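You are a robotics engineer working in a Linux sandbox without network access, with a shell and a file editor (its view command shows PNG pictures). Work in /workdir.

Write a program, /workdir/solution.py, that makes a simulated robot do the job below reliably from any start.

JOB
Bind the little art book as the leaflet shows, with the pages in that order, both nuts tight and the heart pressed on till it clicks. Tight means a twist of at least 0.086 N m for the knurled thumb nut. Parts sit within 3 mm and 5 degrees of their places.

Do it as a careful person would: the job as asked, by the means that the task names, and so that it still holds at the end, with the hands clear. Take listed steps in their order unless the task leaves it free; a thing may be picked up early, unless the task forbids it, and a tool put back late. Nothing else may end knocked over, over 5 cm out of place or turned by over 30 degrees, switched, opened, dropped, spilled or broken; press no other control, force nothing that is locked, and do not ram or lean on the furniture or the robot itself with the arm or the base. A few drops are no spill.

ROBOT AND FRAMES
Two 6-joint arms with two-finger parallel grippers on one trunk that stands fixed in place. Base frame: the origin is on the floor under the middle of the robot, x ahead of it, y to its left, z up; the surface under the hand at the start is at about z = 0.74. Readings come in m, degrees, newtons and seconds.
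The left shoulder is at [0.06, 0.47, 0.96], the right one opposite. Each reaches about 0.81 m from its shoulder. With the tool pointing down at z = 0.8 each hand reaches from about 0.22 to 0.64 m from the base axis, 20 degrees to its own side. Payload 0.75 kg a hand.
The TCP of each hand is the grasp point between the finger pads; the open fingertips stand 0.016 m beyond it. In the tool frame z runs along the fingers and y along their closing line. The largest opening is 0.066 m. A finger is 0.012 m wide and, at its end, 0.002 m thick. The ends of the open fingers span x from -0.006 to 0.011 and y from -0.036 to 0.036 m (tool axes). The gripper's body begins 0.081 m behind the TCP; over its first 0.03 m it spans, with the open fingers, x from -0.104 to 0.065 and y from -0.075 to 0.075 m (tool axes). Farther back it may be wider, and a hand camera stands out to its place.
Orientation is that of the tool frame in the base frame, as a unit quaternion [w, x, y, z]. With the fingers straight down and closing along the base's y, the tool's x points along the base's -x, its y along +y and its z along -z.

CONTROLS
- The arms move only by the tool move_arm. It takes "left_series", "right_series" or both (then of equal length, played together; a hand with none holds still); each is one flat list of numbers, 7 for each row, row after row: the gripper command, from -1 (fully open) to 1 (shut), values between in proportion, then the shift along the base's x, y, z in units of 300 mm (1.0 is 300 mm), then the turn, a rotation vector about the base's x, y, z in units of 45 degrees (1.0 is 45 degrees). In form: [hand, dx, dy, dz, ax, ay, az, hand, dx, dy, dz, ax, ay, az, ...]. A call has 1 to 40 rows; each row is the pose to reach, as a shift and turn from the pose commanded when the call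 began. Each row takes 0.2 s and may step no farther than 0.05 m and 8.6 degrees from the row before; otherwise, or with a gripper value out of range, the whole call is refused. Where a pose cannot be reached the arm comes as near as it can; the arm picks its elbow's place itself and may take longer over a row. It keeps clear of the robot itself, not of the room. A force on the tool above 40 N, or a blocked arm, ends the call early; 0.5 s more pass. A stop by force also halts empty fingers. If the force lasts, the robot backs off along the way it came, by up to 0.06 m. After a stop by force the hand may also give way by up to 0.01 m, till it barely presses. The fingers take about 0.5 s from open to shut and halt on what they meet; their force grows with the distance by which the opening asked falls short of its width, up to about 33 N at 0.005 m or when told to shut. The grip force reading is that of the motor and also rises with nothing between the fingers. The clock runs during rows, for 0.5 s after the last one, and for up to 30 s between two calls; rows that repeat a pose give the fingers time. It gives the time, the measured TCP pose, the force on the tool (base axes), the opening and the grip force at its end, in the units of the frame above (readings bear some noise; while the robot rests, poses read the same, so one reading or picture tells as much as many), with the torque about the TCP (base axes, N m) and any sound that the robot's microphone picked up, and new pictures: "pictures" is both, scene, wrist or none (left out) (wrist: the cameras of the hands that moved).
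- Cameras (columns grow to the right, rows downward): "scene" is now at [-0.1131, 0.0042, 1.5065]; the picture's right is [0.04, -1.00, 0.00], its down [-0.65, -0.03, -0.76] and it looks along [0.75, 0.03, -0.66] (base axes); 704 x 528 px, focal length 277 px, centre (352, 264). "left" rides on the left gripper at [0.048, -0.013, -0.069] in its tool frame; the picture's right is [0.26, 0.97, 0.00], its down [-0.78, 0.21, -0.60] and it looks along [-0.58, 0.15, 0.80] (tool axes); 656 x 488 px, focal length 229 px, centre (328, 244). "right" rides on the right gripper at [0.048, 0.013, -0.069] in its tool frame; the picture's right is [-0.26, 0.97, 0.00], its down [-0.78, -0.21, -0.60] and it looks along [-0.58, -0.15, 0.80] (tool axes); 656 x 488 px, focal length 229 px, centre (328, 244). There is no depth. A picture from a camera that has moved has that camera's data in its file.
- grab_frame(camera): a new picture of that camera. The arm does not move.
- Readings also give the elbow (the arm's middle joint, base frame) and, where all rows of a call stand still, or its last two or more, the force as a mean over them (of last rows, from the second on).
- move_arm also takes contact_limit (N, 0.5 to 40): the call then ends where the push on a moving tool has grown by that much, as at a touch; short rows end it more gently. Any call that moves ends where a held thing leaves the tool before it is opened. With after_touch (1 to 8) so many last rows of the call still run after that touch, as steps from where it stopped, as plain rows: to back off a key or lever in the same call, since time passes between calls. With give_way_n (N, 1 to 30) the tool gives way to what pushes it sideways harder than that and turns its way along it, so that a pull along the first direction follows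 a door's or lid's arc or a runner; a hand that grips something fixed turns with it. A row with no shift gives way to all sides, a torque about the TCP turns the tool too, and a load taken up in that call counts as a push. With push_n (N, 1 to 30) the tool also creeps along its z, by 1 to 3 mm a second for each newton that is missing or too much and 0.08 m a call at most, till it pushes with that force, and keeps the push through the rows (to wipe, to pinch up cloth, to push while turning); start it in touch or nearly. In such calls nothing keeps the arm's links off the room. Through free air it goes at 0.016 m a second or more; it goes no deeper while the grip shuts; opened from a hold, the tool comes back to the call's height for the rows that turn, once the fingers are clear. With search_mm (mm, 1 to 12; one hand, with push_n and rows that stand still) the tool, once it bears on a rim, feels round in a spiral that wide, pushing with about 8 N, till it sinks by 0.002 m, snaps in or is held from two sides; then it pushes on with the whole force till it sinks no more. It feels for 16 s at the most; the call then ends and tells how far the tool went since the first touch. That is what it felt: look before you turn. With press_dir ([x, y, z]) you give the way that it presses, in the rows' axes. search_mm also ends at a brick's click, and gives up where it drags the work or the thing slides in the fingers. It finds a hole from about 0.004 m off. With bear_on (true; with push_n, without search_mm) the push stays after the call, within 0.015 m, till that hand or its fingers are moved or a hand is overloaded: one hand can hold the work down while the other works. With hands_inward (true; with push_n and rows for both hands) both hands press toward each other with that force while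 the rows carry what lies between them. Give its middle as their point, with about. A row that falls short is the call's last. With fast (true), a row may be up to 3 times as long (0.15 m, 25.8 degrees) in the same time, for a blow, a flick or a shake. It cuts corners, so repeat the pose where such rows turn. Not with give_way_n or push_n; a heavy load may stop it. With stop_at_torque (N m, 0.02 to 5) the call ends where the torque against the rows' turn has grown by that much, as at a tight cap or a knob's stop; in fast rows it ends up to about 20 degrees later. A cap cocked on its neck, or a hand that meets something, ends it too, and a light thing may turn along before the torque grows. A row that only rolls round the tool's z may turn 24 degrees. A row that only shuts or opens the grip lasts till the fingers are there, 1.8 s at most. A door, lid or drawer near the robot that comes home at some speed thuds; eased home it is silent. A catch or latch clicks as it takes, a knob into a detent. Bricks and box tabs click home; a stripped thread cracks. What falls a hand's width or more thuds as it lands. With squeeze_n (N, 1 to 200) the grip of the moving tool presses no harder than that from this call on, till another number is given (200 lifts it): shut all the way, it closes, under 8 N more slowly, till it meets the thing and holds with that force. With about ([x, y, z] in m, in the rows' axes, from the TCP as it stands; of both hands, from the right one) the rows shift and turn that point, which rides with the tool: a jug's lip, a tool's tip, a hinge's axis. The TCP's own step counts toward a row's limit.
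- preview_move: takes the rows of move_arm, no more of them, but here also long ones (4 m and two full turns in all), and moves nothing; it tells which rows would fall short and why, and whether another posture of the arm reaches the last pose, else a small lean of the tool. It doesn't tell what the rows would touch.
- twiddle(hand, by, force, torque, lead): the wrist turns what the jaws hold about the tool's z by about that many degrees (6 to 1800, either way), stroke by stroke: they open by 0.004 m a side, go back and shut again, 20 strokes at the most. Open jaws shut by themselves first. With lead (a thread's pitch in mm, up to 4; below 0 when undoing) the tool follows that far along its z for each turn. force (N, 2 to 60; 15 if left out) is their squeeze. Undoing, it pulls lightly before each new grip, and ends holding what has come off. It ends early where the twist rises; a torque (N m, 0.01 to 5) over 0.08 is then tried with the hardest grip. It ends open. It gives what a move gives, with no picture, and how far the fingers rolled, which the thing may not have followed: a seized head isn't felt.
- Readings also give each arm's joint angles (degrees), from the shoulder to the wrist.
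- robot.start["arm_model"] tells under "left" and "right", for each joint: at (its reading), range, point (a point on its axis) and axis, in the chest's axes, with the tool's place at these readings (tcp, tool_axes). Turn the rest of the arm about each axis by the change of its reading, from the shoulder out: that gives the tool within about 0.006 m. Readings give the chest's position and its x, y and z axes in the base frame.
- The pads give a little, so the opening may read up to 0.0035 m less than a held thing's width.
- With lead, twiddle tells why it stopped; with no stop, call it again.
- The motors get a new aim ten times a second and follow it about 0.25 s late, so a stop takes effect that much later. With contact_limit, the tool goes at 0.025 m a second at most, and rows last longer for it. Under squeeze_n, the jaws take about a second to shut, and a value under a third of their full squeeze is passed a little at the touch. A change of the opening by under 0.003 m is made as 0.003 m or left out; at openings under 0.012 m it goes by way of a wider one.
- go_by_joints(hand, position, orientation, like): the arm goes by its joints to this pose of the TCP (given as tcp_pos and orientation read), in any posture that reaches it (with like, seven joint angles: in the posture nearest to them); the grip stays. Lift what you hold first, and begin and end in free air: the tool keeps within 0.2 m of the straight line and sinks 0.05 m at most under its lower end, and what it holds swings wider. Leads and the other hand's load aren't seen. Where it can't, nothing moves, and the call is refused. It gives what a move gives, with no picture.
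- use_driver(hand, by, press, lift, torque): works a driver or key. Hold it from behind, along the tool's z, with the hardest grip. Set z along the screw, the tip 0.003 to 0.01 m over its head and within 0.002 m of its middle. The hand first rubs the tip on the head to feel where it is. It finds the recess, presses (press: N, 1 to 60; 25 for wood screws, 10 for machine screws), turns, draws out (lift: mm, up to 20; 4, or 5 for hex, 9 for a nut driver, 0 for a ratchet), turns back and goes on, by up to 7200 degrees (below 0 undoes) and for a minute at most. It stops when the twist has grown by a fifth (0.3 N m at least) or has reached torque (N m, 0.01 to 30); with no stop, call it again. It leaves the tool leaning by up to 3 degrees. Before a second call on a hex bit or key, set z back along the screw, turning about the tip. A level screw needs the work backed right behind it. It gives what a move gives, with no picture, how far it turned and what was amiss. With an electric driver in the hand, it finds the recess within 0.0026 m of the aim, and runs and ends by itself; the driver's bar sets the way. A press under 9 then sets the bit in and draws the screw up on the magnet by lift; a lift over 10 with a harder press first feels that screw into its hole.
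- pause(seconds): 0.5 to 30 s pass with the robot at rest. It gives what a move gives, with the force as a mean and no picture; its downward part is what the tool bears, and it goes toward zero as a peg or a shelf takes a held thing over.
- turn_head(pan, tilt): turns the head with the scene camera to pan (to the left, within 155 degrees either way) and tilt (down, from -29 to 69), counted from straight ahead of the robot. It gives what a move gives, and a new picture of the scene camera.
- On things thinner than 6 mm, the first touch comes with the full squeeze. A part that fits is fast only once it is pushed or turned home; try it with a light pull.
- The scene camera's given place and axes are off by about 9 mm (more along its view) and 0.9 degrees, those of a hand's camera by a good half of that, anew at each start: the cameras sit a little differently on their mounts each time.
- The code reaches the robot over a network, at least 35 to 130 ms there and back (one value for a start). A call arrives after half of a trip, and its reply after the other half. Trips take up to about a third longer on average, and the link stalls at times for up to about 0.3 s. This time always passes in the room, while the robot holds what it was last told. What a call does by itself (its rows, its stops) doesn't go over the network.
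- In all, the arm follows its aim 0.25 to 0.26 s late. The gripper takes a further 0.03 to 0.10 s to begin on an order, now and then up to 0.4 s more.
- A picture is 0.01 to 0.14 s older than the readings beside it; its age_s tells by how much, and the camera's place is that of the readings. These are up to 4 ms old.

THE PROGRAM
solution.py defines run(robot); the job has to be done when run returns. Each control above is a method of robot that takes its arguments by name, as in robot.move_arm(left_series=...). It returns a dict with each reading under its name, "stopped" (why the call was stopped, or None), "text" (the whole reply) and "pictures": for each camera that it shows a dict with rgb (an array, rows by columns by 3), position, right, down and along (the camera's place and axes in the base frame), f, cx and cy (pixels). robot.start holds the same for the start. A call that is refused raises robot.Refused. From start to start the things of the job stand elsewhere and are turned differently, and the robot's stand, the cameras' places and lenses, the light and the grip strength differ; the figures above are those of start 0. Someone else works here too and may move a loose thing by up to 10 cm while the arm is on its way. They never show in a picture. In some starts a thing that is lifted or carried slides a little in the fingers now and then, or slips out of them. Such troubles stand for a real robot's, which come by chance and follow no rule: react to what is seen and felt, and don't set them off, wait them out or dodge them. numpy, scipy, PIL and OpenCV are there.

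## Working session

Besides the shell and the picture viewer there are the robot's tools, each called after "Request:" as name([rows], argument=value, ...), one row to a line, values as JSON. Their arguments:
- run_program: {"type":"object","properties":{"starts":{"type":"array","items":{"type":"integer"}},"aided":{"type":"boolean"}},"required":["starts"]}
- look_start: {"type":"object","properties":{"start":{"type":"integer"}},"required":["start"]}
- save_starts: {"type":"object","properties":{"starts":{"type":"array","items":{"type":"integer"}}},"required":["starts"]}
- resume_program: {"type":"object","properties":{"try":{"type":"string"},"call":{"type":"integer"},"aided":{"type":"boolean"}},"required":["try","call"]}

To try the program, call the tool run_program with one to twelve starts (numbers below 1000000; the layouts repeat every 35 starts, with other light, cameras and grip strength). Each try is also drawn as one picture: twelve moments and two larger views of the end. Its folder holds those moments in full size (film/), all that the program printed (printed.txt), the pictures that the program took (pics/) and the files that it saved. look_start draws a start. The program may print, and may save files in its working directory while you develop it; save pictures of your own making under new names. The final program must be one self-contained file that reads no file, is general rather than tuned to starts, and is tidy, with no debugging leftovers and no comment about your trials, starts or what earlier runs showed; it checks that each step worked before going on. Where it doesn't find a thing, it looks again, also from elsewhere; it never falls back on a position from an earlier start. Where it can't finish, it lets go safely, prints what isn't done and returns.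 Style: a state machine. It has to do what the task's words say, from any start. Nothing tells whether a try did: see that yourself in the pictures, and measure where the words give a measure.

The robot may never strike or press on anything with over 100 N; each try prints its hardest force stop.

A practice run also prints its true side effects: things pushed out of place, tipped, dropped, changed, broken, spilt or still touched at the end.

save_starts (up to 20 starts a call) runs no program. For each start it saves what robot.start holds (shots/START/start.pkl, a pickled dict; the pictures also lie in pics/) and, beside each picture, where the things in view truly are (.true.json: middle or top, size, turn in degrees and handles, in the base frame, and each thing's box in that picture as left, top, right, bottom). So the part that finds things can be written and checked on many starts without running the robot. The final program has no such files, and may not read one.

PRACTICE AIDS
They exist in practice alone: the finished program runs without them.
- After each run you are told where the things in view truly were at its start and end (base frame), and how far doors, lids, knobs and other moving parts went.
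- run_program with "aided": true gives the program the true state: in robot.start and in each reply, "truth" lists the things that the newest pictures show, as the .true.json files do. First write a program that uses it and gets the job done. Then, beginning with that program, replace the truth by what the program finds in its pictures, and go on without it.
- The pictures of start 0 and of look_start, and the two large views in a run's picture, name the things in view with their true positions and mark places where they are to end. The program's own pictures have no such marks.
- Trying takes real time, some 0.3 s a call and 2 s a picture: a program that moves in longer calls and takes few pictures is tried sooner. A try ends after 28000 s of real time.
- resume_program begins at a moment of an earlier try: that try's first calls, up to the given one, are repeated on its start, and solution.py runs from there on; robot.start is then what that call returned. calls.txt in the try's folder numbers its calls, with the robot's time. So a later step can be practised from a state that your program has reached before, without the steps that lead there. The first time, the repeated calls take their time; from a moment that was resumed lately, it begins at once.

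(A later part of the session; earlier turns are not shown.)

```bash
cd /workdir; cat src/a_core.py
```

```text
"""Bind the art book: stack pages, spacers and front cover on the posts, screw on the nuts, press on the heart."""

import contextlib
import functools
import itertools
from dataclasses import dataclass, replace
from enum import Enum, auto

import cv2
import numpy as np
from scipy.ndimage import gaussian_filter1d, map_coordinates
from scipy.spatial.transform import Rotation

np.set_printoptions(linewidth=200, suppress=True)  #DEV
MM = 0.001
DEG = np.pi / 180


def log(*a):  #DEV
    with open("notes.txt", "a") as f:  #DEV
        print(*[np.round(x, 2) if isinstance(x, (np.ndarray, float, np.floating)) else x for x in a], file=f)  #DEV


class Setback(Exception):
    """A step has not worked; the state machine decides how to go on."""


# ---------------------------------------------------------------------------------------------
# Poses, as 4 x 4 matrices
# ---------------------------------------------------------------------------------------------

def shift(x=0.0, y=0.0, z=0.0):
    pose = np.eye(4)
    pose[:3, 3] = x, y, z
    return pose


def turn(axis, angle):
    i, j = {"x": (1, 2), "y": (2, 0), "z": (0, 1)}[axis]
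    pose = np.eye(4)
    pose[i, i] = pose[j, j] = np.cos(angle)
    pose[j, i], pose[i, j] = np.sin(angle), -np.sin(angle)
    return pose


def rigid(position, rotation):
    pose = shift(*position)
    pose[:3, :3] = rotation
    return pose


def nudge(step):
    """The pose for a shift (step[:3]) and a rotation vector (step[3:])."""
    return rigid(step[:3], cv2.Rodrigues(np.array(step[3:], float))[0])


def inverse(pose):
    return rigid(-pose[:3, 3] @ pose[:3, :3], pose[:3, :3].T)


def apply(pose, points):
    return np.asarray(points) @ pose[:3, :3].T + pose[:3, 3]


def gap(start, end):
    """Shift and rotation vector from one pose to another, in the axes that both are given in."""
    rotation = Rotation.from_matrix(end[:3, :3] @ start[:3, :3].T)
    return np.r_[end[:3, 3] - start[:3, 3], rotation.as_rotvec()]


def moved(pose, step):
    """The pose after a step as gap gives it."""
    return rigid(pose[:3, 3] + step[:3], nudge(step)[:3, :3] @ pose[:3, :3])


def level(x, y, z, yaw):
    return shift(x, y, z) @ turn("z", yaw)


def yaw_of(pose):
    return np.arctan2(pose[1, 0], pose[0, 0])


def levelled(pose):
    return level(*pose[:3, 3], yaw_of(pose))


def wrap(angle):
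    return (angle + np.pi) % (2 * np.pi) - np.pi


def distance(a, b):
    """Distance of two poses as seen from above."""
    return np.hypot(*(a[:2, 3] - b[:2, 3]))


def pointing(yaw, lean=0.0):
    """A tool that points down. At yaw 0 its camera is on the robot's side; a lean about the
    closing line takes the wrist toward the camera's side."""
    return turn("z", yaw) @ turn("y", np.pi - lean)


# ---------------------------------------------------------------------------------------------
# The arms
# ---------------------------------------------------------------------------------------------

UPPER_ARM = np.array([0.06, 0.0, 0.3])
FOREARM, HAND = 0.3, 0.1998
WRIST_REACH = 0.595
FULL_OPENING, ROLL_RANGE = 0.066, 158 * DEG
FINGERTIP, PAD_WIDTH = np.array([3.4, 0.0, 16.3]) * MM, 13 * MM
LINK_MASSES = 0.8, 0.7, 0.9
# A joint trails its aim by sag + sense * friction; both grow with the joint's load (deg, deg / N m).
SAG = np.array([[0, -0.146, 0.457, 0.016, 0, 0], [0, -0.139, -0.3, -0.67, -0.24, 0]]) * DEG
COMPLIANCE = np.array([1.2, 0.22, 0.27, 1.0, 0.35, 7.0]) * DEG
FRICTION = np.array([[0.18, 0.104, 0.2, 0.05, 0.05, 0.3], [0, 0.081, 0.053, 0.34, 0.39, 0]]) * DEG


def pose_read(reply, side):
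    w, x, y, z = reply[side + "_orientation"]
    return rigid(reply[side + "_tcp_pos"], Rotation.from_quat([x, y, z, w]).as_matrix())


def camera_given(picture):
    axes = np.array([picture["right"], picture["down"], picture["along"]]).T
    return rigid(picture["position"], Rotation.from_matrix(axes).as_matrix())


class Arm:
    """One arm: its kinematics, the flaws of its readings, and moves that make up for friction."""

    # The flaws are what the readings do not show: joint zeros, the shoulder's pose, the camera's mount.
    spread = np.r_[[3 * DEG] * 6, [6 * MM] * 3, [0.5 * DEG] * 3, [5 * MM] * 3, [0.5 * DEG] * 3]

    def __init__(self, robot, side):
        self.robot, self.side = robot, side
        self.sign = 1 if side == "left" else -1
        model = robot.start["arm_model"][side]
        self.shoulder = np.round(np.add(robot.start["chest position"], model["point"][1]), 3)
        self.limits = np.delete(model["range"], 2, axis=0).T * DEG
        self.mount = rigid(
            np.array([47.8, -12.7 * self.sign, -69.4]) * MM,
            Rotation.from_matrix([[0.2559 * self.sign, -0.7756, -0.5772],
                                  [0.9667, 0.2053 * self.sign, 0.1528 * self.sign],
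                                  [0.0, -0.5969, 0.8022]]).as_matrix())
        self.flaws = np.zeros(18)
        self.grip, self.clicked = -1.0, False
        self.bias, self.pictures = np.zeros(3), 0
        self.extra_lag = {1: np.zeros(6), -1: np.zeros(6)}
        self.note(robot.start)
        self.lose_aim()

    # Kinematics

    def chain(self, q):
        """The frames of the six joints for the ideal arm; the last one is the tool's."""
        base = shift(*self.shoulder) @ turn("z", -self.sign * q[0])
        upper = base @ turn("y", q[1])
        elbow = upper @ shift(*UPPER_ARM) @ turn("y", q[2])
        fore = elbow @ shift(z=FOREARM) @ turn("z", -self.sign * q[3])
        wrist = fore @ turn("y", q[4])
        return base, upper, elbow, fore, wrist, wrist @ shift(z=HAND) @ turn("z", -self.sign * q[5])

    def ideal_joints(self, tool):
        wrist = tool[:3, 3] - HAND * tool[:3, 2] - self.shoulder
        span, upper = np.linalg.norm(wrist), np.linalg.norm(UPPER_ARM)
        kink = np.arctan2(UPPER_ARM[0], UPPER_ARM[2])
        bend = np.arccos(np.clip((span**2 - upper**2 - FOREARM**2) / (2 * upper * FOREARM), -1, 1))
        pan = np.arctan2(wrist[1], wrist[0])
        lift = (np.arccos(wrist[2] / span) - kink
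                - np.arctan2(FOREARM * np.sin(bend), upper + FOREARM * np.cos(bend)))
        rest = (turn("z", pan) @ turn("y", lift + bend + kink))[:3, :3].T @ tool[:3, :3]
        return np.array([-self.sign * pan, lift, bend + kink,
                         -self.sign * np.arctan2(rest[1, 2], rest[0, 2]),
                         np.arccos(np.clip(rest[2, 2], -1, 1)),
                         -self.sign * np.arctan2(rest[2, 1], -rest[2, 0])])

    def footing(self, flaws):
        return shift(*self.shoulder) @ nudge(flaws[6:12]) @ shift(*-self.shoulder)

    def tool_at(self, q, flaws=None):
        """Where the tool truly is when the joints read q."""
        flaws = self.flaws if flaws is None else flaws
        return self.footing(flaws) @ self.chain(q + flaws[:6])[-1]

    def camera_in_tool(self):
        return moved(self.mount, self.flaws[12:])

    def camera_at(self, q, flaws):
        return self.tool_at(q, flaws) @ moved(self.mount, flaws[12:])

    def joints_for(self, tool):
        """The joint readings that truly put the tool there."""
        return self.ideal_joints(inverse(self.footing(self.flaws)) @ tool) - self.flaws[:6]

    def spare(self, tool):
        """How much reach is left at that pose; negative where the arm cannot get there."""
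        q = self.joints_for(tool)
        margins = np.minimum(q - self.limits[0], self.limits[1] - q)
        if np.delete(margins, 1).min() < 4 * DEG:
            return -1.0
        wrist = apply(inverse(self.footing(self.flaws)) @ tool, [0, 0, -HAND])
        return min(WRIST_REACH - np.linalg.norm(wrist - self.shoulder),
                   WRIST_REACH - np.linalg.norm(self.chain(q)[3][:3, 3] - self.shoulder) + 6 * MM,
                   0.3 * (margins[1] - 0.7 * DEG), 0.2 * (q[4] - 9 * DEG))

    def outward(self, tool):
        """The level direction from the shoulder to the wrist."""
        way = (apply(tool, [0, 0, -HAND]) - self.shoulder) * [1, 1, 0]
        return way / np.linalg.norm(way)

    def drawn_in(self, tool):
        """That pose, moved toward the shoulder if it lies a little out of reach."""
        return shift(*self.outward(tool) * 1.3 * np.clip(self.spare(tool), -0.1, 0)) @ tool

    @property
    def tool(self):
        return self.tool_at(self.joints)

    def torques(self, frames, point, weight):
        """What a weight at a point does about each joint's axis."""
        axes = [frame[:3, 1] if k in (1, 2, 4) else -self.sign * frame[:3, 2] for k, frame in enumerate(frames)]
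        return (axes * np.cross(point - np.array(frames)[:, :3, 3], [0, 0, -weight])).sum(1)

    def lag(self, q, sense):
        """How far each joint's aim has to lie beyond q while the joint runs in that sense."""
        frames = self.chain(q)
        _, shoulder, elbow, wrist, *_ = (frame[:3, 3] for frame in frames)
        centres = (shoulder + elbow) / 2, (elbow + wrist) / 2, apply(frames[4], [0, 0, 0.08])
        load = sum(self.torques(frames, centre, 9.81 * mass) * (np.arange(6) < joints)
                   for mass, centre, joints in zip(LINK_MASSES, centres, (2, 3, 5)))
        extra = ((1 + sense) * self.extra_lag[1] + (1 - sense) * self.extra_lag[-1]) / 2
        return SAG[0] + SAG[1] * load + sense * (FRICTION[0] + FRICTION[1] * abs(load)) + extra

    # Moves

    def note(self, reply):
        """Take in a reply. Joint angles and tool pose are both rounded, so they are fitted together."""
        self.reply = reply
        q = np.delete(reply[self.side + "_joint angles"], 2) * DEG
        here, rounding = self.chain(q)[-1], np.array([0.1 * MM] * 3 + [0.115 * DEG] * 3)
        slopes = np.array([gap(here, self.chain(q + 1e-4 * unit)[-1]) / 1e-4 / rounding for unit in np.eye(6)]).T
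        miss = gap(here, shift(*self.bias) @ pose_read(reply, self.side)) / rounding
        self.joints = q + np.linalg.solve(slopes.T @ slopes + np.eye(6) / (0.1 * DEG) ** 2, slopes.T @ miss)
        self.opening = reply[self.side + "_grip_width"]
        self.force = np.array(reply[self.side + "_force"])  #DEV
        self.clicked |= any(sound in reply["text"] for sound in ("click", "snap"))
        if [l for l in reply["text"].split("\n") if "heard" in l]:  #DEV
            log("  SOUND", [l for l in reply["text"].split("\n") if not l.startswith(("left", "right", "chest", "head", "t:"))], [k for k in reply if not k.startswith(("left", "right"))])  #DEV
        return reply

    def photograph(self):
        """Take a picture. The camera's place in it shows by how much the tool's reading is biased."""
        picture = self.robot.grab_frame(camera=self.side)["pictures"][self.side]
        self.pictures += 1
        bias = gap(pose_read(self.reply, self.side), camera_given(picture) @ inverse(self.mount))[:3]
        self.bias += (np.clip(bias, -2 * MM, 2 * MM) - self.bias) / self.pictures
        return picture

    def lose_aim(self):
        """Rows count from the motors' last aim. After a stop it can only be estimated."""
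        self.sense, self.preload, self.aim_known = np.zeros(6), 0.0, False
        self.aim = self.chain(self.joints + self.lag(self.joints, self.sense))[-1]

    def take_aim(self):
        """Give the arm an absolute aim at its present place, so that later rows have a known origin."""
        self.lose_aim()
        self.aim_known = True
        x, y, z, w = Rotation.from_matrix(self.aim[:3, :3]).as_quat().tolist()
        self.note(self.robot.go_by_joints(hand=self.side, position=self.aim[:3, 3].tolist(), orientation=[w, x, y, z]))

    def play(self, aims, **options):
        """Play aims (poses of the ideal arm) as rows. Returns whether they ran without a stop on torque."""
        for first in range(0, len(aims), 40):
            rows = []
            for aim in aims[first:first + 40]:
                step = gap(self.aim, aim) / ([0.3] * 3 + [45 * DEG] * 3)
                rows += [float(self.grip), *np.round(step, 7).tolist()]
            self.note(self.robot.move_arm(**{self.side + "_series": rows}, **options))
            self.aim = aim
            stopped = self.reply["stopped"] or "out of reach" in self.reply["text"] and "out of reach"
            if stopped:
                log("   STOPPED", stopped, [line for line in self.reply["text"].split("\n") if "reach" in line])  #DEV
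                self.lose_aim()
                if "torque grew" in stopped:
                    return False
                raise Setback("a move was cut short: " + stopped)
        return True

    def line(self, start, end, shares):
        """Poses on the straight way between two others; the tool turns as the joints take it."""
        first, last = self.joints_for(start), self.joints_for(end)
        return [rigid(start[:3, 3] + share * (end - start)[:3, 3], self.tool_at(first + share * (last - first))[:3, :3])
                for share in shares]

    def glide(self, *goals, speed=0.12):
        """Take the tool along straight lines through true poses; good to a millimetre or two."""
        aims, here, self.preload = [self.aim], self.tool, 0.0
        q = start = last = self.joints
        for goal in goals:
            way, change = (goal - here)[:3, 3], self.joints_for(goal) - self.joints_for(here)
            rows = int(max(np.linalg.norm(way) / (0.2 * speed), abs(change).max() / (6 * DEG))) + 2
            for pose in self.line(here, goal, (1 - np.cos(np.linspace(0, np.pi, rows + 1)[1:])) / 2):
                q = self.joints_for(pose)
                running = abs(q - last) > 0.05 * DEG
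                self.sense, last = np.where(running, np.sign(q - last), self.sense), np.where(running, q, last)
                origin = aims[-1]
                step = gap(origin, self.chain(q + self.lag(q, self.sense))[-1])
                pieces = int(max(np.linalg.norm(step[:3]) / 0.045, np.linalg.norm(step[3:]) / (8 * DEG))) + 1
                aims += [moved(origin, step * (k + 1) / pieces) for k in range(pieces)]
            here = goal
        self.play(aims[1:])
        miss = np.clip(q - self.joints, -0.4 * DEG, 0.4 * DEG) * (abs(q - start) > 0.5 * DEG)
        for sense, extra in self.extra_lag.items():
            extra += 0.15 * miss * (self.sense == sense)

    def rise(self, height):
        self.glide(self.drawn_in(shift(z=height) @ self.tool), speed=0.07)

    def creep(self, step):
        """Shift the aim without turning it. The motors follow that far more finely than a turn,
        provided that the joints already run in that sense."""
        ideal = self.chain(self.joints)[-1]
        probes = [self.ideal_joints(shift(*unit * MM) @ ideal) for unit in np.eye(3)]
        slopes = np.array([self.tool_at(q)[:3, 3] - self.tool[:3, 3] for q in probes]).T / MM
        before = self.joints
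        self.play([shift(*np.linalg.solve(slopes, step)) @ self.aim])
        self.sense = np.where(abs(self.joints - before) > 0.15 * DEG, np.sign(self.joints - before), self.sense)

    def approach(self, tool):
        """Axes (outward, sideways, up) for coming down to a pose, and how steep the way has to be
        for the shoulder and the forearm's roll to run as they will in a descent after it."""
        outward = self.outward(tool)
        axes = np.array([outward, np.cross([0, 0, 1], outward), [0, 0, 1]])
        above = shift(*np.array([2, 0, 20]) * MM @ axes) @ tool
        out, side, up = (self.joints_for(above) - self.joints_for(shift(*-axis * MM) @ above) for axis in axes)
        axes[1] *= 1 if side[3] * up[3] > 0 else -1
        return axes, np.clip(1.3 * out[1] / max(-up[1], 1e-5), 1.5, 30)

    def home_in(self, goal, held, tolerance, tries=6):
        """Bring the frame `held` (given in the tool) onto goal. It comes down from one side, so that
        no joint has to reverse on the way or in a descent after it. Returns the sideways miss."""
        tool = goal @ inverse(held)
        axes, steepness = self.approach(tool)
        slant = np.array([min(1, 4 / steepness), 0.8, min(4, steepness)]) * MM
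        for left in reversed(range(tries)):
            self.glide(*(shift(*(lead * slant + [0, 0, rise * MM]) @ axes) @ tool for lead, rise in ((6.5, 11), (3, 7))),
                       speed=0.06)
            if left and abs(gap(self.tool @ held, goal)[5]) > tolerance / (50 * MM):
                continue
            for lead, rise in (1.5, 4.5), (0.7, 2.5), (0.35, 1), *[(0.25, -0.25 * min(4, steepness))] * 2:
                miss = axes @ gap(self.tool @ held, goal)[:3]
                step = np.minimum(miss + lead * slant + [0, 0, rise * MM], 0)
                step[0] = max(step[0], step[2] / steepness)
                log("      home", lead, miss * 1000)  #DEV
                if step[2] < -0.6 * MM:
                    self.creep(step @ axes)
            miss = np.hypot(*gap(self.tool @ held, goal)[:2])
            log("    homed", self.side, round(steepness, 1), axes @ gap(self.tool @ held, goal)[:3] * 1000, gap(self.tool @ held, goal)[3:] / DEG)  #DEV
            if miss < tolerance:
                break
        return miss

    def sink(self, depth, stride=5 * MM):
        """Go straight down by depth, or till something bears the hand. Returns what is left of the way."""
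        goal = self.tool[2, 3] - depth
        while (left := self.tool[2, 3] - goal) > 0.5 * MM and self.preload < 3 * MM:
            step = min(left, stride)
            self.creep([0, 0, -step])
            self.preload = max(0.0, self.preload + step - left + self.tool[2, 3] - goal)
        return self.tool[2, 3] - goal

    def ease(self):
        """Take back a push, so that the hand stays where it is when it lets go."""
        if self.preload > 1.5 * MM:
            self.creep([0, 0, self.preload])
        self.preload = 0.0

    def wiggle(self, angle):
        """Roll the wrist to and fro, all else staying as it is."""
        height = self.tool[2, 3]
        self.play([self.aim @ turn("z", share * angle) for share in (1, 1, 0, -1, -1, 0, 1, 1, 0, -1, -1, 0)])
        self.preload = min(2 * MM, max(0.0, self.preload + self.tool[2, 3] - height))

    def bear_down(self, force, depth=0.0):
        """Push straight down with about that force on what the tool rests on, or will within depth."""
        q = self.joints_for(shift(z=-depth) @ self.tool)
        frames = self.chain(q + self.flaws[:6])
        self.sense, self.preload = np.zeros(6), 0.0
        q += self.lag(q, self.sense) + COMPLIANCE * self.torques(frames, frames[-1][:3, 3], force)
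        step = gap(self.aim, self.chain(q)[-1])
        rows = int(np.linalg.norm(step[:3]) / (3 * MM)) + 1
        self.play([moved(self.aim, step * (k + 1) / rows) for k in range(rows)])

    @property
    def twist(self):
        """The torque against screwing in, with the wrist's own friction."""
        return -np.dot(self.reply[self.side + "_ft_torque"], pose_read(self.reply, self.side)[:3, 2])

    def wound_back(self, tool):
        """That pose with the wrist rolled back as far as it goes, ready to screw something in."""
        return tool @ turn("z", self.sign * self.joints_for(tool)[5] - ROLL_RANGE)

    @property
    def roll_left(self):
        return ROLL_RANGE + self.sign * self.joints[5]

    def roll(self, angle, step, **options):
        """Roll the wrist as for screwing in. Returns whether it ran without a stop on torque."""
        rolls = np.linspace(0, angle, int(angle / step) + 2)[1:]
        return self.play([self.aim @ turn("z", roll) for roll in rolls], **options)

    def work_fingers(self, grip, **options):
        """Move the fingers alone. A hand that presses on something may count as short of its pose then."""
        self.grip = grip
        try:
            self.play([self.aim] * 2, **options)
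        except Setback:
            self.take_aim()

    def set_opening(self, opening):
        self.work_fingers(float(np.clip(1 - 2 * opening / FULL_OPENING, -1, 1)))

    def squeeze(self, force):
        self.work_fingers(1.0, squeeze_n=force)

    def grips(self, width):
        return self.grip == 1 and -4 * MM < self.opening - width < 2.5 * MM

    def release(self):
        self.set_opening(self.opening + 14 * MM)
```

```bash
cd /workdir; cat dev/s5.py; cat dev/s2.py; python3 dev/s2.py 048 2>&1 | cut -c1-600
```

```text
import sys,pickle,numpy as np
L=pickle.load(open(f'/workdir/runs/{sys.argv[1]}/rec.pkl','rb')); side=sys.argv[4] if len(sys.argv)>4 else 'left'
for i in range(int(sys.argv[2]),int(sys.argv[3])):
    n,kw,r=L[i]; t=r.get('truth',[]); b=[x for x in t if 'back' in x['name']] or [x for x in t if 'front' in x['name']]
    print(i,n[:5],r.get('t'),'op',round(r[side+'_grip_width']*1000,1),'z',round(r[side+'_tcp_pos'][2]*1000,1),'J6',r[side+'_joint angles'][6],'Fz',r[side+'_force'][2],[round((b[0]['yaw']-x['yaw'])%360) for x in t if b and 'nut' in x['name']],[x['name'][0]+str(x['yaw']) for x in b]) if side+'_grip_width' in r else None
import sys,glob,re
# per stroke: odometer at the end, last twists, true nut angles
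for d in sorted(glob.glob(f'/workdir/runs/{sys.argv[1]}_start*'),key=lambda d:int(d.split('start')[1])):
    L=open(d+'/notes.txt').read().split('\n'); out=[]; tw=[]
    for l in L:
        l=l.strip()
        if l.startswith('started'): out.append('\n     |')
        if l.startswith('gripped ['): g=re.findall(r"'t', (\d+)",l); tw=[]
        if l.startswith('twist'): tw.append((l.split()[1],l.split()[2]))
        if l.startswith('released') and tw: out.append(f"{'/'.join(g)}>{tw[-1][0]}({len(tw)}:{' '.join(t[1][1:] for t in tw[-3:])})>{'/'.join(re.findall(r'.t., (.d+)'.replace('.d',chr(92)+'d'),l))};"); tw=[]
    print(d.split('/')[-1],*out)
048_start35 
     | 80>2537(22:.06 .32 .14)>6; 5>2561(8:.33 .33 .37)>5; 
     | 2/189>2283(13:.1 .17 .45)>3/356; 2/355>2307(8:.25 .27 .27)>3/355; 2/355>2585(8:.31 .35 .35)>6/355; 6/355>2331(8:.28 .32 .25)>6/355; 6/355>2609(8:.31 .35 .36)>7/355; 7/355>2355(8:.28 .24 .23)>6/355; 6/355>2633(8:.33 .34 .33)>7/356;
048_start38 
     | 321>2527(21:.32 .11 .21)>227; 227>2551(8:.37 .33 .36)>228; 
     | 224/70>2235(11:.23 .22 .31)>226/226; 225/226>2259(8:.32 .33 .31)>225/241; 224/240>2289(2:.39 .21)>225/241; 224/240>2313(8:.36 .39 .45)>224/240; 224/240>2575(8:.4 .34 .34)>227/240; 227/239>2337(8:.39 .43 .49)>227/240; 226/239>2599(8:.35 .39 .22)>226/239; 227>2361(8:.34 .44 .51)>227; 226>2623(8:.39 .36 .39)>226;
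048_start40 
     | 308>2536(22:.1 .17 .19)>256; 257>2851(21:.13 .24 .07)>145; 144>2875(8:.37 .39 .4)>145; 
     | 138/271>2259(15:.18 .12 .38)>135/118; 133/118>2283(8:.27 .31 .33)>131/119; 131/119>2899(8:.36 .4 .42)>146/119; 138/119>2944(3:.08 .26 .26)>146/119; 144/118>2968(8:.36 .39 .38)>146/119; 138/118>2307(8:.31 .34 .37)>135/119; 135/119>2992(8:.28 .4 .39)>145/119; 139/119>3037(3:.03 .19 .23)>146/119; 145/119>3061(8:.39 .38 .39)>146/119; 142/119>2331(8:.27 .29 .31)>141/120; 141/119>3085(8:.39 .41 .37)>146/119; 135/119>3109(8:.39 .43 .38)>146/119; 140/118>3154(3:.1 .12 .14)>146/118; 140/118>3178(8:.4 .34 .42)>146/117; 140/117>3202(8:.33 .37 .38)>145/117; 137/117>3226(8:.37 .44 .44)>146/118; 142/
048_start41
048_start42 
     | 136>2541(22:.18 .2 .2)>85; 84>2856(21:.24 .27 .28)>10; 3>2880(8:.34 .33 .34)>9; 
     | 149/355>2249(16:.15 .23 .31)>352/354; 351/353>2273(8:.32 .32 .26)>352/353; 351/353>2904(8:.21 .3 .37)>351/10; 351/4>2934(2:.19 .32)>350/8; 349/6>2958(8:.32 .32 .38)>350/11; 350/5>2297(8:.3 .29 .3)>352/4; 351/355>2982(8:.32 .36 .35)>351/10; 352/1>3012(2:.22 .39)>350/10; 350/8>3036(8:.3 .3 .35)>350/11; 350/7>2321(8:.3 .3 .31)>351/6; 351/6>3060(8:.34 .33 .37)>351/10; 350/6>3084(8:.33 .36 .37)>351/10;
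048_start43
048_start44 
     | 147>2487(19:.19 .25 .25)>42; 40>2511(8:.17 .2 .19)>63; 63>2541(2:.26 .21)>63; 62>2565(8:.3 .3 .32)>64; 
     | 61/243>2326(16:.16 .31 .27)>61/91; 60/90>2350(8:.41 .37 .32)>59/91; 60/91>2589(8:.3 .33 .38)>64/91; 63/91>2374(8:.39 .36 .37)>63/91; 63/91>2613(8:.26 .38 .37)>63/90; 63/90>2398(8:.47 .41 .4)>63/90; 63/91>2637(8:.32 .4 .41)>63/90;
048_start46 
     | 56>2418(14:.2 .23 .29)>249; 249>2442(8:.15 .19 .13)>267; 266>2667(15:.22 .24 .43)>76; 75>2691(8:.26 .35 .35)>76; 76>2721(2:.18 .34)>76; 74>2745(8:.3 .31 .32)>75; 
     | 133/70>2201(10:.09 .33 .31)>252/69; 251/68>2225(8:.34 .37 .33)>252/68; 252/68>2769(8:.14 .11 .31)>251/75; 250/73>2814(3:.18 .16 .1)>250/74; 250/73>2838(8:.33 .33 .3)>250/75; 249/74>2868(2:.35 .21)>249/75; 249/75>2892(8:.29 .34 .33)>249/76; 248/75>2922(2:.35 .33)>247/75; 247/74>2946(8:.34 .36 .35)>246/75; 246/75>2249(8:.35 .35 .42)>252/74; 251/73>2279(2:.26 .3)>251/73; 251/72>2303(8:.31 .41 .4)>252/74; 251/73>2970(8:.37 .35 .35)>251/74; 250/73>3000(2:.28 .26)>252/76; 252/76>3024(8:.33 .39 .35)>252/76; 252/75>3054(2:.28 .34)>252/76; 252/75>3078(8:.41 .38 .39)>251/75; 251/75>2327(8:.41 .38
048_start47 
     | 158>2341(9:.2 .23 .23)>282; 282>2365(8:.15 .22 .15)>303; 303>2440(5:.16 .2 .24)>10; 9>2464(8:.2 .15 .19)>31; 31>2524(4:.19 .21 .31)>67; 67>2548(8:.31 .31 .28)>68; 
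     | 205/67>2215(10:.07 .2 .21)>345/65; 344/64>2239(8:.06 .13 .13)>7/64; 6/62>2269(2:.18 .22)>13/63; 12/62>2293(8:.34 .44 .38)>13/62; 12/61>2572(8:.29 .33 .36)>11/66; 10/66>2317(8:.26 .42 .39)>13/66; 12/66>2596(8:.35 .27 .34)>12/67; 11/66>2341(8:.32 .4 .32)>12/66; 12/66>2620(8:.34 .3 .31)>12/67;
048_start50 
     | 128>2538(22:.16 .18 .19)>54; 53>2583(3:.28 .14 .26)>40; 37>2607(8:.28 .31 .32)>53; 53>2637(2:.28 .33)>48; 46>2661(8:.3 .29 .32)>53; 53>2691(2:.33 .22)>50; 49>2715(8:.33 .29 .27)>53; 
     | 252/46>2347(20:.24 .22 .3)>146/47; 146/47>2371(8:.33 .35 .3)>146/46; 145/46>2739(8:.45 .38 .33)>146/53; 145/53>2395(8:.39 .33 .33)>146/52; 146/53>2763(8:.41 .36 .34)>145/53; 146/53>2419(8:.33 .31 .35)>146/52; 145/52>2787(8:.39 .44 .33)>146/53;
048_start51 
     | 96>2418(14:.26 .21 .34)>282; 281>2442(8:.21 .12 .07)>291; 291>2592(10:.11 .31 .39)>33; 32>2616(8:.29 .26 .31)>32; 32>2646(2:.22 .29)>33; 32>2670(8:.32 .3 .27)>33; 
     | 29/246>2280(18:.05 .23 .33)>28/106; 28/105>2304(8:.34 .4 .35)>28/108; 27/108>2334(2:.27 .46)>28/108; 27/107>2358(8:.49 .42 .4)>28/106; 28/106>2694(8:.1 .25 .31)>33/105; 32/104>2724(2:.26 .4)>33/104; 33/104>2748(8:.32 .31 .32)>32/103; 32/103>2382(8:.05 .32 .38)>31/108; 31/107>2772(8:.29 .35 .29)>33/107; 33/106>2406(8:.37 .39 .39)>31/108; 31/107>2796(8:.29 .26 .29)>33/107;
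048_start54 
     | 82>2526(21:.15 .15 .29)>12; 11>2550(8:.35 .32 .3)>11; 
     | 1/66>2314(20:.12 .31 .29)>0/322; 0/322>2338(8:.31 .35 .38)>359/322; 359/321>2574(8:.32 .28 .32)>12/322; 12/322>2604(2:.24 .22)>11/322; 11/321>2628(8:.38 .39 .35)>11/321; 11/321>2362(8:.33 .35 .37)>10/321; 10/321>2652(8:.34 .36 .3)>11/321; 11/321>2386(8:.33 .41 .38)>11/322; 10/322>2676(8:.4 .3 .38)>11/321;
```

```bash
cd /workdir; cat runs/048_start42/printed.txt | head; ls runs/048_start42; cat dev/drive.py dev/harness.py
```

```text
The book is bound.
base
calls.txt
ck.pkl
film
film.png
notes.txt
pics
printed.txt
rec.pkl
solution.py
"""dev only: runs the state machine with checkpoints, so that resume_program can go on from one."""
import sys; sys.path.insert(0,'/workdir/dev')
import book, pickle, traceback, os, io, time
from book import *
from harness import Recorder, Player
SH={k:getattr(book,k) for k in('PAGE','SPACER','FRONT_COVER','BACK_COVER','NUT','HEART')}
class Pk(pickle.Pickler):
    def persistent_id(s,o):
        if isinstance(o,(Recorder,Player)): return 'robot'
        if isinstance(o,Shape): return [k for k,v in SH.items() if v is o][0]
        if isinstance(o,Relief): return ('relief',__import__('zlib').compress(o.heights.tobytes(),1))
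        if isinstance(o,State): return ('state',o.name)
def loads(b,robot):
    class U(pickle.Unpickler):
        def persistent_load(s,k):
            if k=='robot': return robot
            if k[0]=='state': return State[k[1]]
            if k[0]=='relief':
                r=Relief(); r.heights=np.frombuffer(__import__('zlib').decompress(k[1]),np.float32).reshape(r.heights.shape).copy(); return r
            return SH[k]
    return U(io.BytesIO(b)).load()
def dumps(o):
    f=io.BytesIO(); Pk(f).dump(o); return f.getvalue()
def checkpoint(run,call,robot=None,state=None):
    return loads([b for n,s,b in pickle.load(open(f'/workdir/runs/{run}/ck.pkl','rb')) if n==call and state in(None,s)][-1],robot)
def drive(robot,resume=None,stop=lambda job,state:False,after=None,before=None):
    robot=Recorder(robot); base=0; cks=[]; t0=time.time()
    if resume:
        base=resume[1]; job,state=checkpoint(*resume[:2],robot,*resume[2:])
        for k,v in Binder(robot).__dict__.items(): job.__dict__.setdefault(k,v)
    else: job,state=Binder(robot),State.SURVEY
    try:
        if before: state=before(job,state) or state
        while state is not State.DONE and not stop(job,state):
            state=job.step(state)
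            n=base+len(robot.log)-1; cks.append((n,state.name,dumps((job,state)))); log('@',n,state.name,int(time.time()-t0))
        if after: after(job)
    except Exception:
        log(traceback.format_exc()); print(traceback.format_exc()[-300:])
    finally:
        open('base','w').write(str(base)); robot.save(); pickle.dump(cks,open('ck.pkl','wb'))
"""dev only: records what the robot replies, and plays it back offline."""
import pickle, numpy as np, cv2, os, sys, time, traceback
def strip(r):
    r=dict(r)
    if r.get('pictures'): r['pictures']={k:{a:b for a,b in p.items() if a!='rgb'} for k,p in r['pictures'].items()}
    return r
class Recorder:
    def __init__(s,robot):
        s._r=robot; s.start=robot.start; s.Refused=robot.Refused; s.log=[('start',{},strip(robot.start))]
    def __getattr__(s,name):
        f=getattr(s._r,name)
        def call(**kw):
            try: r=f(**kw)
            except s.Refused as e:
                s.log.append((name,kw,{'refused':str(e)})); raise
            s.log.append((name,kw,strip(r))); return r
        return call
    def save(s): pickle.dump(s.log,open('rec.pkl','wb'))
class End(BaseException): pass
class Player:
    class Refused(Exception): pass
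    def __init__(s,d,upto=None,then=None):
        s.d=d; s.log=pickle.load(open(d+'/rec.pkl','rb')); s.i=0; s.index(); s.start=s.get(0); s.upto=upto or len(s.log)-1; s.then=then
        if then: s.Refused=then.Refused
    def index(s):
        import glob
        s.files={}
        for cam in('left','right','scene'):
            fs=sorted(glob.glob(f'{s.d}/pics/*_{cam}.png'),key=lambda f:int(os.path.basename(f).split('_')[0]))
            ids=[i for i,(n,kw,r) in enumerate(s.log) if cam in (r.get('pictures') or {})]
            if len(fs)!=len(ids): print('picture count differs',cam,len(fs),len(ids))
            s.files.update({(i,cam):f for i,f in zip(ids,fs)})
    def get(s,i):
        r=dict(s.log[i][2])
        if r.get('pictures'): r['pictures']={k:dict(p,rgb=cv2.imread(s.files[i,k])[...,::-1].copy()) for k,p in r['pictures'].items()}
        return r
    def __getattr__(s,name):
        def call(**kw):
            s.i+=1
            if s.i>s.upto:
                if s.then: return getattr(s.then,name)(**kw)
                raise End()
            if s.log[s.i][0]!=name: print('replay differs at',s.i,name,s.log[s.i][0]); raise End()
            if 'refused' in s.log[s.i][2]: raise s.Refused(s.log[s.i][2]['refused'])
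            return s.get(s.i)
        return call
```

```bash
cd /workdir; python3 dev/s5.py 048_start42 1495 1640 left | cut -c1-130
```

```text
1495 move_ 2246.8 op 20.0 z 814.9 J6 143.8 Fz 17.2 [351, 10] ['b-85.0']
1496 move_ 2248.2 op 19.2 z 815.1 J6 130.0 Fz 16.8 [351, 11] ['b-85.0']
1497 move_ 2249.4 op 32.8 z 815.5 J6 129.5 Fz 18.7 [350, 8] ['b-85.0']
1498 move_ 2251.7 op 33.6 z 815.7 J6 129.3 Fz 2.1 [350, 8] ['b-85.0']
1499 move_ 2253.1 op 33.2 z 845.5 J6 129.0 Fz -1.6 [350, 6] ['b-85.0']
1500 move_ 2254.4 op 66.0 z 847.0 J6 128.9 Fz -1.0 [350, 6] ['b-85.0']
1501 move_ 2256.5 op 66.0 z 891.8 J6 163.0 Fz -1.2 [350, 6] ['b-85.0']
1503 move_ 2258.0 op 66.0 z 878.0 J6 155.1 Fz 0.7 [350, 6] ['f-85.0']
1505 turn_ 2259.3 op 66.0 z 878.6 J6 155.0 Fz 0.6 [] ['b-85.0']
1507 move_ 2266.1 op 66.0 z 849.2 J6 23.8 Fz -0.1 [] ['b-85.0']
1510 move_ 2268.2 op 66.0 z 852.3 J6 36.9 Fz -2.1 [350, 6] ['f-85.0']
1513 move_ 2269.7 op 34.0 z 852.4 J6 36.9 Fz -1.6 [350, 6] ['b-85.0']
1514 move_ 2271.2 op 34.0 z 853.1 J6 48.9 Fz 1.3 [350, 6] ['b-85.0']
1515 move_ 2272.8 op 34.0 z 833.8 J6 49.5 Fz 2.0 [350, 6] ['b-85.0']
1516 move_ 2273.6 op 34.0 z 829.2 J6 49.4 Fz 0.7 [350, 6] ['b-85.0']
1517 move_ 2274.5 op 34.0 z 826.7 J6 49.4 Fz 1.7 [350, 6] ['b-85.0']
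1518 move_ 2275.3 op 34.0 z 824.2 J6 49.4 Fz 1.4 [350, 6] ['b-85.0']
1519 move_ 2276.2 op 34.0 z 822.8 J6 49.4 Fz 1.7 [350, 6] ['b-85.0']
1520 move_ 2277.0 op 34.0 z 817.5 J6 49.4 Fz 0.5 [350, 6] ['b-85.0']
1521 move_ 2278.2 op 19.6 z 817.2 J6 49.3 Fz 3.0 [349, 6] ['b-85.0']
1522 move_ 2280.4 op 19.6 z 814.9 J6 49.2 Fz 21.1 [349, 6] ['b-85.0']
1523 move_ 2281.2 op 19.6 z 814.9 J6 49.2 Fz 19.9 [349, 6] ['b-85.0']
1524 move_ 2282.1 op 19.6 z 814.9 J6 47.0 Fz 23.5 [349, 8] ['b-85.0']
1525 move_ 2282.9 op 19.6 z 814.8 J6 44.0 Fz 21.4 [349, 10] ['b-85.0']
1526 move_ 2283.7 op 19.6 z 814.8 J6 41.3 Fz 21.5 [350, 10] ['b-85.0']
1527 move_ 2284.6 op 19.6 z 814.7 J6 38.4 Fz 21.0 [350, 10] ['b-85.0']
1528 move_ 2285.4 op 20.0 z 814.8 J6 35.3 Fz 19.2 [350, 11] ['b-85.0']
1529 move_ 2286.3 op 20.0 z 814.8 J6 32.4 Fz 18.6 [350, 11] ['b-85.0']
1530 move_ 2287.1 op 20.0 z 814.8 J6 29.2 Fz 18.6 [350, 11] ['b-85.0']
1531 move_ 2288.0 op 20.0 z 814.8 J6 26.3 Fz 19.0 [350, 11] ['b-85.0']
1532 move_ 2289.2 op 33.6 z 814.8 J6 25.8 Fz 21.4 [350, 11] ['b-85.0']
1533 move_ 2291.6 op 34.0 z 815.2 J6 25.6 Fz 1.0 [350, 11] ['b-85.0']
1534 move_ 2293.1 op 34.0 z 845.1 J6 25.6 Fz -1.9 [350, 5] ['b-85.0']
1535 move_ 2294.3 op 66.0 z 846.0 J6 25.3 Fz -0.8 [350, 5] ['b-85.0']
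1536 move_ 2300.2 op 66.0 z 893.8 J6 162.7 Fz -2.5 [350, 5] ['b-85.0']
1538 move_ 2301.7 op 66.0 z 878.1 J6 155.9 Fz 0.8 [350] ['b-85.0']
1540 turn_ 2303.0 op 66.0 z 877.6 J6 155.8 Fz 0.1 [350] ['b-85.0']
1542 move_ 2309.5 op 66.0 z 848.7 J6 23.9 Fz 1.5 [350] ['b-85.0']
1545 move_ 2311.5 op 66.0 z 852.9 J6 36.9 Fz -0.9 [349, 4] ['f-86.0']
1548 move_ 2313.0 op 34.0 z 852.6 J6 37.2 Fz -0.9 [350, 5] ['b-85.0']
1549 move_ 2315.0 op 34.0 z 852.2 J6 57.0 Fz 0.2 [350, 5] ['b-85.0']
1550 move_ 2316.4 op 34.0 z 834.8 J6 56.7 Fz 0.2 [350, 5] ['b-85.0']
1551 move_ 2317.3 op 34.0 z 830.1 J6 57.3 Fz 1.1 [350, 5] ['b-85.0']
1552 move_ 2318.1 op 34.0 z 826.3 J6 57.4 Fz 1.2 [350, 5] ['b-85.0']
1553 move_ 2319.0 op 34.0 z 824.1 J6 57.5 Fz 0.6 [350, 5] ['b-85.0']
1554 move_ 2319.8 op 34.0 z 821.7 J6 57.5 Fz 2.0 [350, 5] ['b-85.0']
1555 move_ 2320.6 op 34.0 z 819.5 J6 57.6 Fz 0.7 [350, 5] ['b-85.0']
1556 move_ 2321.5 op 34.0 z 818.4 J6 57.6 Fz 1.8 [350, 5] ['b-85.0']
1557 move_ 2322.7 op 20.0 z 818.1 J6 57.8 Fz 3.0 [350, 5] ['b-85.0']
1558 move_ 2324.9 op 20.0 z 816.0 J6 58.2 Fz 21.9 [350, 5] ['b-85.0']
1559 move_ 2325.8 op 20.0 z 816.1 J6 58.2 Fz 23.1 [350, 5] ['b-85.0']
1560 move_ 2326.6 op 20.0 z 816.0 J6 56.0 Fz 24.4 [351, 4] ['b-86.0']
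1561 move_ 2327.6 op 20.0 z 815.8 J6 52.9 Fz 20.7 [351, 4] ['b-86.0']
1562 move_ 2328.4 op 20.0 z 815.7 J6 50.1 Fz 24.5 [351, 4] ['b-86.0']
1563 move_ 2329.2 op 20.0 z 815.6 J6 46.9 Fz 20.7 [351, 4] ['b-86.0']
1564 move_ 2330.1 op 20.0 z 815.5 J6 44.0 Fz 22.5 [352, 4] ['b-86.0']
1565 move_ 2330.9 op 20.0 z 815.7 J6 40.9 Fz 20.2 [352, 4] ['b-86.0']
1566 move_ 2331.8 op 20.0 z 815.6 J6 38.1 Fz 21.7 [352, 5] ['b-86.0']
1567 move_ 2332.6 op 20.0 z 815.6 J6 35.1 Fz 23.8 [352, 5] ['b-86.0']
1568 move_ 2333.8 op 33.6 z 815.2 J6 34.4 Fz 22.5 [352, 4] ['b-86.0']
1569 move_ 2336.3 op 33.6 z 816.1 J6 34.2 Fz 5.1 [352, 4] ['b-86.0']
1570 move_ 2337.7 op 34.0 z 846.0 J6 34.1 Fz -2.8 [352, 356] ['b-86.0']
1571 move_ 2338.9 op 66.0 z 848.6 J6 34.1 Fz -1.7 [352, 356] ['b-86.0']
1572 move_ 2345.7 op 66.0 z 892.2 J6 163.4 Fz -0.5 [352, 356] ['b-86.0']
1574 move_ 2347.1 op 66.0 z 878.9 J6 155.6 Fz -0.3 [351, 355] ['f-87.0']
1576 turn_ 2348.4 op 66.0 z 878.9 J6 155.6 Fz 0.5 [] ['b-86.0']
1578 move_ 2355.3 op 66.0 z 849.9 J6 23.1 Fz -0.1 [] ['b-86.0']
1581 move_ 2357.3 op 66.0 z 852.2 J6 37.5 Fz -0.1 [351, 355] ['f-87.0']
1584 move_ 2358.8 op 34.0 z 852.0 J6 37.6 Fz -1.8 [352, 356] ['b-86.0']
1585 move_ 2360.3 op 34.0 z 853.0 J6 47.2 Fz 0.0 [352, 356] ['b-86.0']
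1586 move_ 2362.0 op 34.0 z 833.4 J6 46.9 Fz 1.9 [352, 356] ['b-86.0']
1587 move_ 2362.8 op 34.0 z 829.7 J6 46.9 Fz 1.0 [352, 356] ['b-86.0']
1588 move_ 2363.6 op 34.0 z 826.2 J6 46.9 Fz 1.4 [352, 356] ['b-86.0']
1589 move_ 2364.5 op 34.0 z 823.9 J6 46.9 Fz 0.7 [352, 356] ['b-86.0']
1590 move_ 2365.3 op 34.0 z 821.9 J6 46.9 Fz 0.8 [352, 356] ['b-86.0']
1591 move_ 2366.2 op 34.0 z 818.6 J6 46.9 Fz 0.4 [352, 356] ['b-86.0']
1592 move_ 2367.4 op 19.6 z 818.4 J6 46.8 Fz 5.6 [351, 355] ['b-87.0']
1593 move_ 2369.4 op 19.6 z 814.9 J6 46.8 Fz 20.2 [351, 355] ['b-87.0']
1594 move_ 2370.3 op 19.6 z 814.9 J6 46.8 Fz 24.0 [351, 355] ['b-87.0']
1595 move_ 2371.1 op 19.6 z 814.9 J6 44.6 Fz 25.6 [351, 357] ['b-87.0']
1596 move_ 2371.9 op 19.6 z 814.9 J6 41.6 Fz 24.8 [351, 0] ['b-87.0']
1597 move_ 2372.8 op 19.6 z 814.8 J6 38.6 Fz 24.6 [351, 3] ['b-87.0']
1598 move_ 2373.8 op 19.6 z 814.8 J6 35.6 Fz 24.7 [351, 6] ['b-87.0']
1599 move_ 2374.6 op 19.6 z 814.7 J6 32.6 Fz 26.2 [351, 9] ['b-87.0']
1600 move_ 2375.4 op 20.0 z 814.7 J6 29.7 Fz 20.7 [351, 10] ['b-87.0']
1601 move_ 2376.3 op 20.0 z 814.7 J6 26.9 Fz 19.1 [351, 10] ['b-87.0']
1602 move_ 2377.1 op 20.0 z 814.7 J6 24.1 Fz 18.5 [351, 10] ['b-87.0']
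1603 move_ 2378.3 op 33.6 z 814.6 J6 23.0 Fz 22.9 [351, 10] ['b-87.0']
1604 move_ 2381.0 op 34.0 z 815.1 J6 22.9 Fz 2.1 [351, 10] ['b-87.0']
1605 move_ 2382.4 op 34.0 z 845.3 J6 22.6 Fz -1.6 [352, 1] ['b-87.0']
1606 move_ 2383.8 op 66.0 z 846.4 J6 22.7 Fz -1.9 [352, 1] ['b-87.0']
1607 move_ 2390.6 op 66.0 z 891.4 J6 163.0 Fz -1.5 [352, 1] ['b-87.0']
1609 move_ 2392.0 op 66.0 z 877.6 J6 155.3 Fz 0.4 [351, 0] ['f-88.0']
1611 turn_ 2393.3 op 66.0 z 877.4 J6 155.3 Fz -0.3 [] ['b-87.0']
1613 move_ 2400.2 op 66.0 z 849.7 J6 23.2 Fz 0.0 [] ['b-87.0']
1616 move_ 2402.2 op 66.0 z 852.5 J6 36.8 Fz -0.8 [351, 0] ['f-88.0']
1619 move_ 2403.7 op 34.0 z 852.6 J6 37.0 Fz -1.1 [352, 1] ['b-87.0']
1620 move_ 2410.4 op 34.0 z 852.8 J6 158.2 Fz -0.2 [352, 1] ['b-87.0']
1621 move_ 2412.0 op 34.0 z 833.7 J6 158.7 Fz 0.8 [352, 1] ['b-87.0']
1622 move_ 2412.8 op 34.0 z 829.3 J6 158.6 Fz 0.7 [352, 1] ['b-87.0']
1623 move_ 2413.7 op 34.0 z 826.6 J6 158.6 Fz 0.4 [352, 1] ['b-87.0']
1624 move_ 2414.5 op 34.0 z 823.9 J6 158.6 Fz 1.2 [352, 1] ['b-87.0']
1625 move_ 2415.3 op 34.0 z 822.8 J6 158.6 Fz 1.2 [352, 1] ['b-87.0']
1626 move_ 2416.2 op 34.0 z 818.4 J6 158.6 Fz 1.0 [352, 1] ['b-87.0']
1627 move_ 2417.4 op 20.0 z 817.9 J6 158.5 Fz 3.6 [352, 1] ['b-87.0']
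1628 move_ 2419.4 op 20.0 z 815.0 J6 158.4 Fz 17.8 [352, 1] ['b-87.0']
1629 move_ 2420.2 op 20.0 z 815.0 J6 158.4 Fz 17.7 [352, 1] ['b-87.0']
1630 move_ 2421.8 op 20.0 z 814.9 J6 144.1 Fz 17.6 [352, 11] ['b-87.0']
1631 move_ 2422.7 op 20.0 z 815.1 J6 143.9 Fz 20.5 [352, 11] ['b-87.0']
1632 move_ 2424.1 op 19.6 z 815.1 J6 129.9 Fz 17.2 [351, 10] ['b-88.0']
1633 move_ 2425.3 op 33.2 z 815.5 J6 129.7 Fz 18.8 [349, 9] ['b-88.0']
1634 move_ 2427.6 op 33.6 z 815.7 J6 129.5 Fz 2.9 [350, 10] ['b-87.0']
1635 move_ 2429.0 op 33.6 z 845.9 J6 129.1 Fz -1.7 [350, 8] ['b-87.0']
1636 move_ 2430.3 op 65.6 z 848.1 J6 129.2 Fz -2.1 [350, 8] ['b-87.0']
1637 move_ 2432.4 op 65.6 z 892.4 J6 163.2 Fz 0.1 [350, 8] ['b-87.0']
1639 move_ 2433.9 op 65.6 z 877.2 J6 155.6 Fz 1.1 [349, 7] ['f-88.0']
```

```bash
cd /workdir; grep -v "home\|homed" runs/048_start41/notes.txt | grep -n "" | sed -n '/PLAN yellow/,$p' | head -70 | cut -c1-200
```

```text
239:PLAN yellow page right BIND [372.74 -71.52 755.11] [366.82  49.42 783.5 ] 0.05
240:@ 626 LOOK 631
241:   examine yellow page 2 91 0.57 [5.91 1.26] [392.72 -70.03 755.08] [  0.05   0.01 -86.47]
242:  seen [0.03 0.23 0.55] [ 0.31 -1.7  -0.08]
243:@ 631 PICK 634
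244:  sunk -0.88 [-0.33  1.29  0.88]
245:  gripped 57.2 15.0
246:  lifted 57.2
247:@ 642 THREAD 639
248:  in hand 18 0.22 [ 1.53 -0.03 -0.37 -0.14 -0.22 -0.04]
249:SETBACK THREAD Setback('the yellow page does not show in the hand') 
250:@ 643 RECOVER 639
251:@ 644 THREAD 640
252:  in hand 9 0.11 [ 1.63  0.03 -0.41 -0.2   0.03  0.05]
253:SETBACK THREAD Setback('the yellow page does not show in the hand') 
254:@ 645 RECOVER 641
255:@ 646 THREAD 641
256:  in hand 10 0.12 [ 1.42 -0.01 -0.34 -0.12  0.28 -0.02]
257:SETBACK THREAD Setback('the yellow page does not show in the hand') 
258:@ 647 RECOVER 642
259:@ 648 SET_DOWN 642
260:  in hand 18 0.22 [ 1.55 -0.06 -0.34 -0.23 -0.3  -0.09]
261:  set down 0.45 3.2
262:@ 659 SEARCH 648
263:   examine yellow page 3 150 0.66 [9.11 1.27] [392.59 -70.8  754.87] [  0.32   0.11 -86.65]
264:  searched 0.12 5 []
265:@ 674 LOCATE 660
266:   examine spacer 2 114 0.8 [2.5  2.47] [366.83  49.03 777.48] [ 0.53  0.01 96.09]
267:  located [ 0.01 -0.39 -0.52] [-0.07  0.52 -0.3 ]
268:@ 680 PLAN 665
269:PLAN yellow page right BIND [372.63 -71.97 754.75] [366.83  49.03 783.5 ] 0.04
270:@ 680 LOOK 665
271:   examine yellow page 2 94 0.59 [6.   1.23] [392.66 -70.21 755.03] [  0.47  -0.21 -86.55]
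272:  seen [0.07 0.59 0.17] [-0.31 -0.16  0.1 ]
273:@ 686 PICK 669
274:  sunk -1.41 [1.   1.33 1.41]
275:  gripped 57.2 15.3
276:  lifted 57.2
277:@ 697 THREAD 675
278:  in hand 12 0.15 [ 2.49 -0.04 -1.71 -0.19 -0.16 -0.02]
279:SETBACK THREAD Setback('the yellow page does not show in the hand') 
280:@ 698 RECOVER 675
281:@ 699 THREAD 676
282:  in hand 12 0.15 [ 2.23 -0.04 -1.51  0.08 -0.1   0.  ]
283:SETBACK THREAD Setback('the yellow page does not show in the hand') 
284:@ 700 RECOVER 677
285:@ 701 THREAD 677
286:  in hand 12 0.15 [ 2.03 -0.04 -1.41  0.13  0.13  0.01]
287:SETBACK THREAD Setback('the yellow page does not show in the hand') 
288:@ 702 RECOVER 678
289:@ 703 SET_DOWN 679
290:  in hand 8 0.1 [ 2.1   0.01 -1.97  0.13  0.59 -0.18]
291:  set down 0.3 3.96
292:@ 714 SEARCH 687
293:   examine yellow page 3 153 0.66 [8.68 1.21] [393.19 -70.62 755.19] [  0.22   0.05 -86.64]
294:  searched 0.12 5 []
295:@ 729 LOCATE 697
296:   examine spacer 2 107 0.75 [2.5  2.45] [366.81  48.99 777.78] [-0.08 -0.37 96.12]
297:  located [-0.01 -0.04 -0.22] [ 0.38 -0.04  0.02]
298:@ 735 PLAN 702
299:PLAN yellow page right BIND [373.23 -71.79 755.11] [366.81  48.99 783.5 ] 0.04
300:@ 735 LOOK 702
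301:   examine yellow page 2 82 0.51 [5.79 1.27] [393.42 -70.2  754.96] [ -0.22  -0.17 -86.63]
302:  seen [ 0.23  0.42 -0.23] [-0.25  0.43  0.01]
303:@ 741 PICK 707
304:  sunk -0.09 [-0.2   0.24  0.09]
305:  gripped 57.2 15.1
306:  lifted 57.2
307:@ 753 THREAD 714
308:  in hand 18 0.22 [ 0.52 -0.1  -0.2  -0.59 -0.03  0.02]
```

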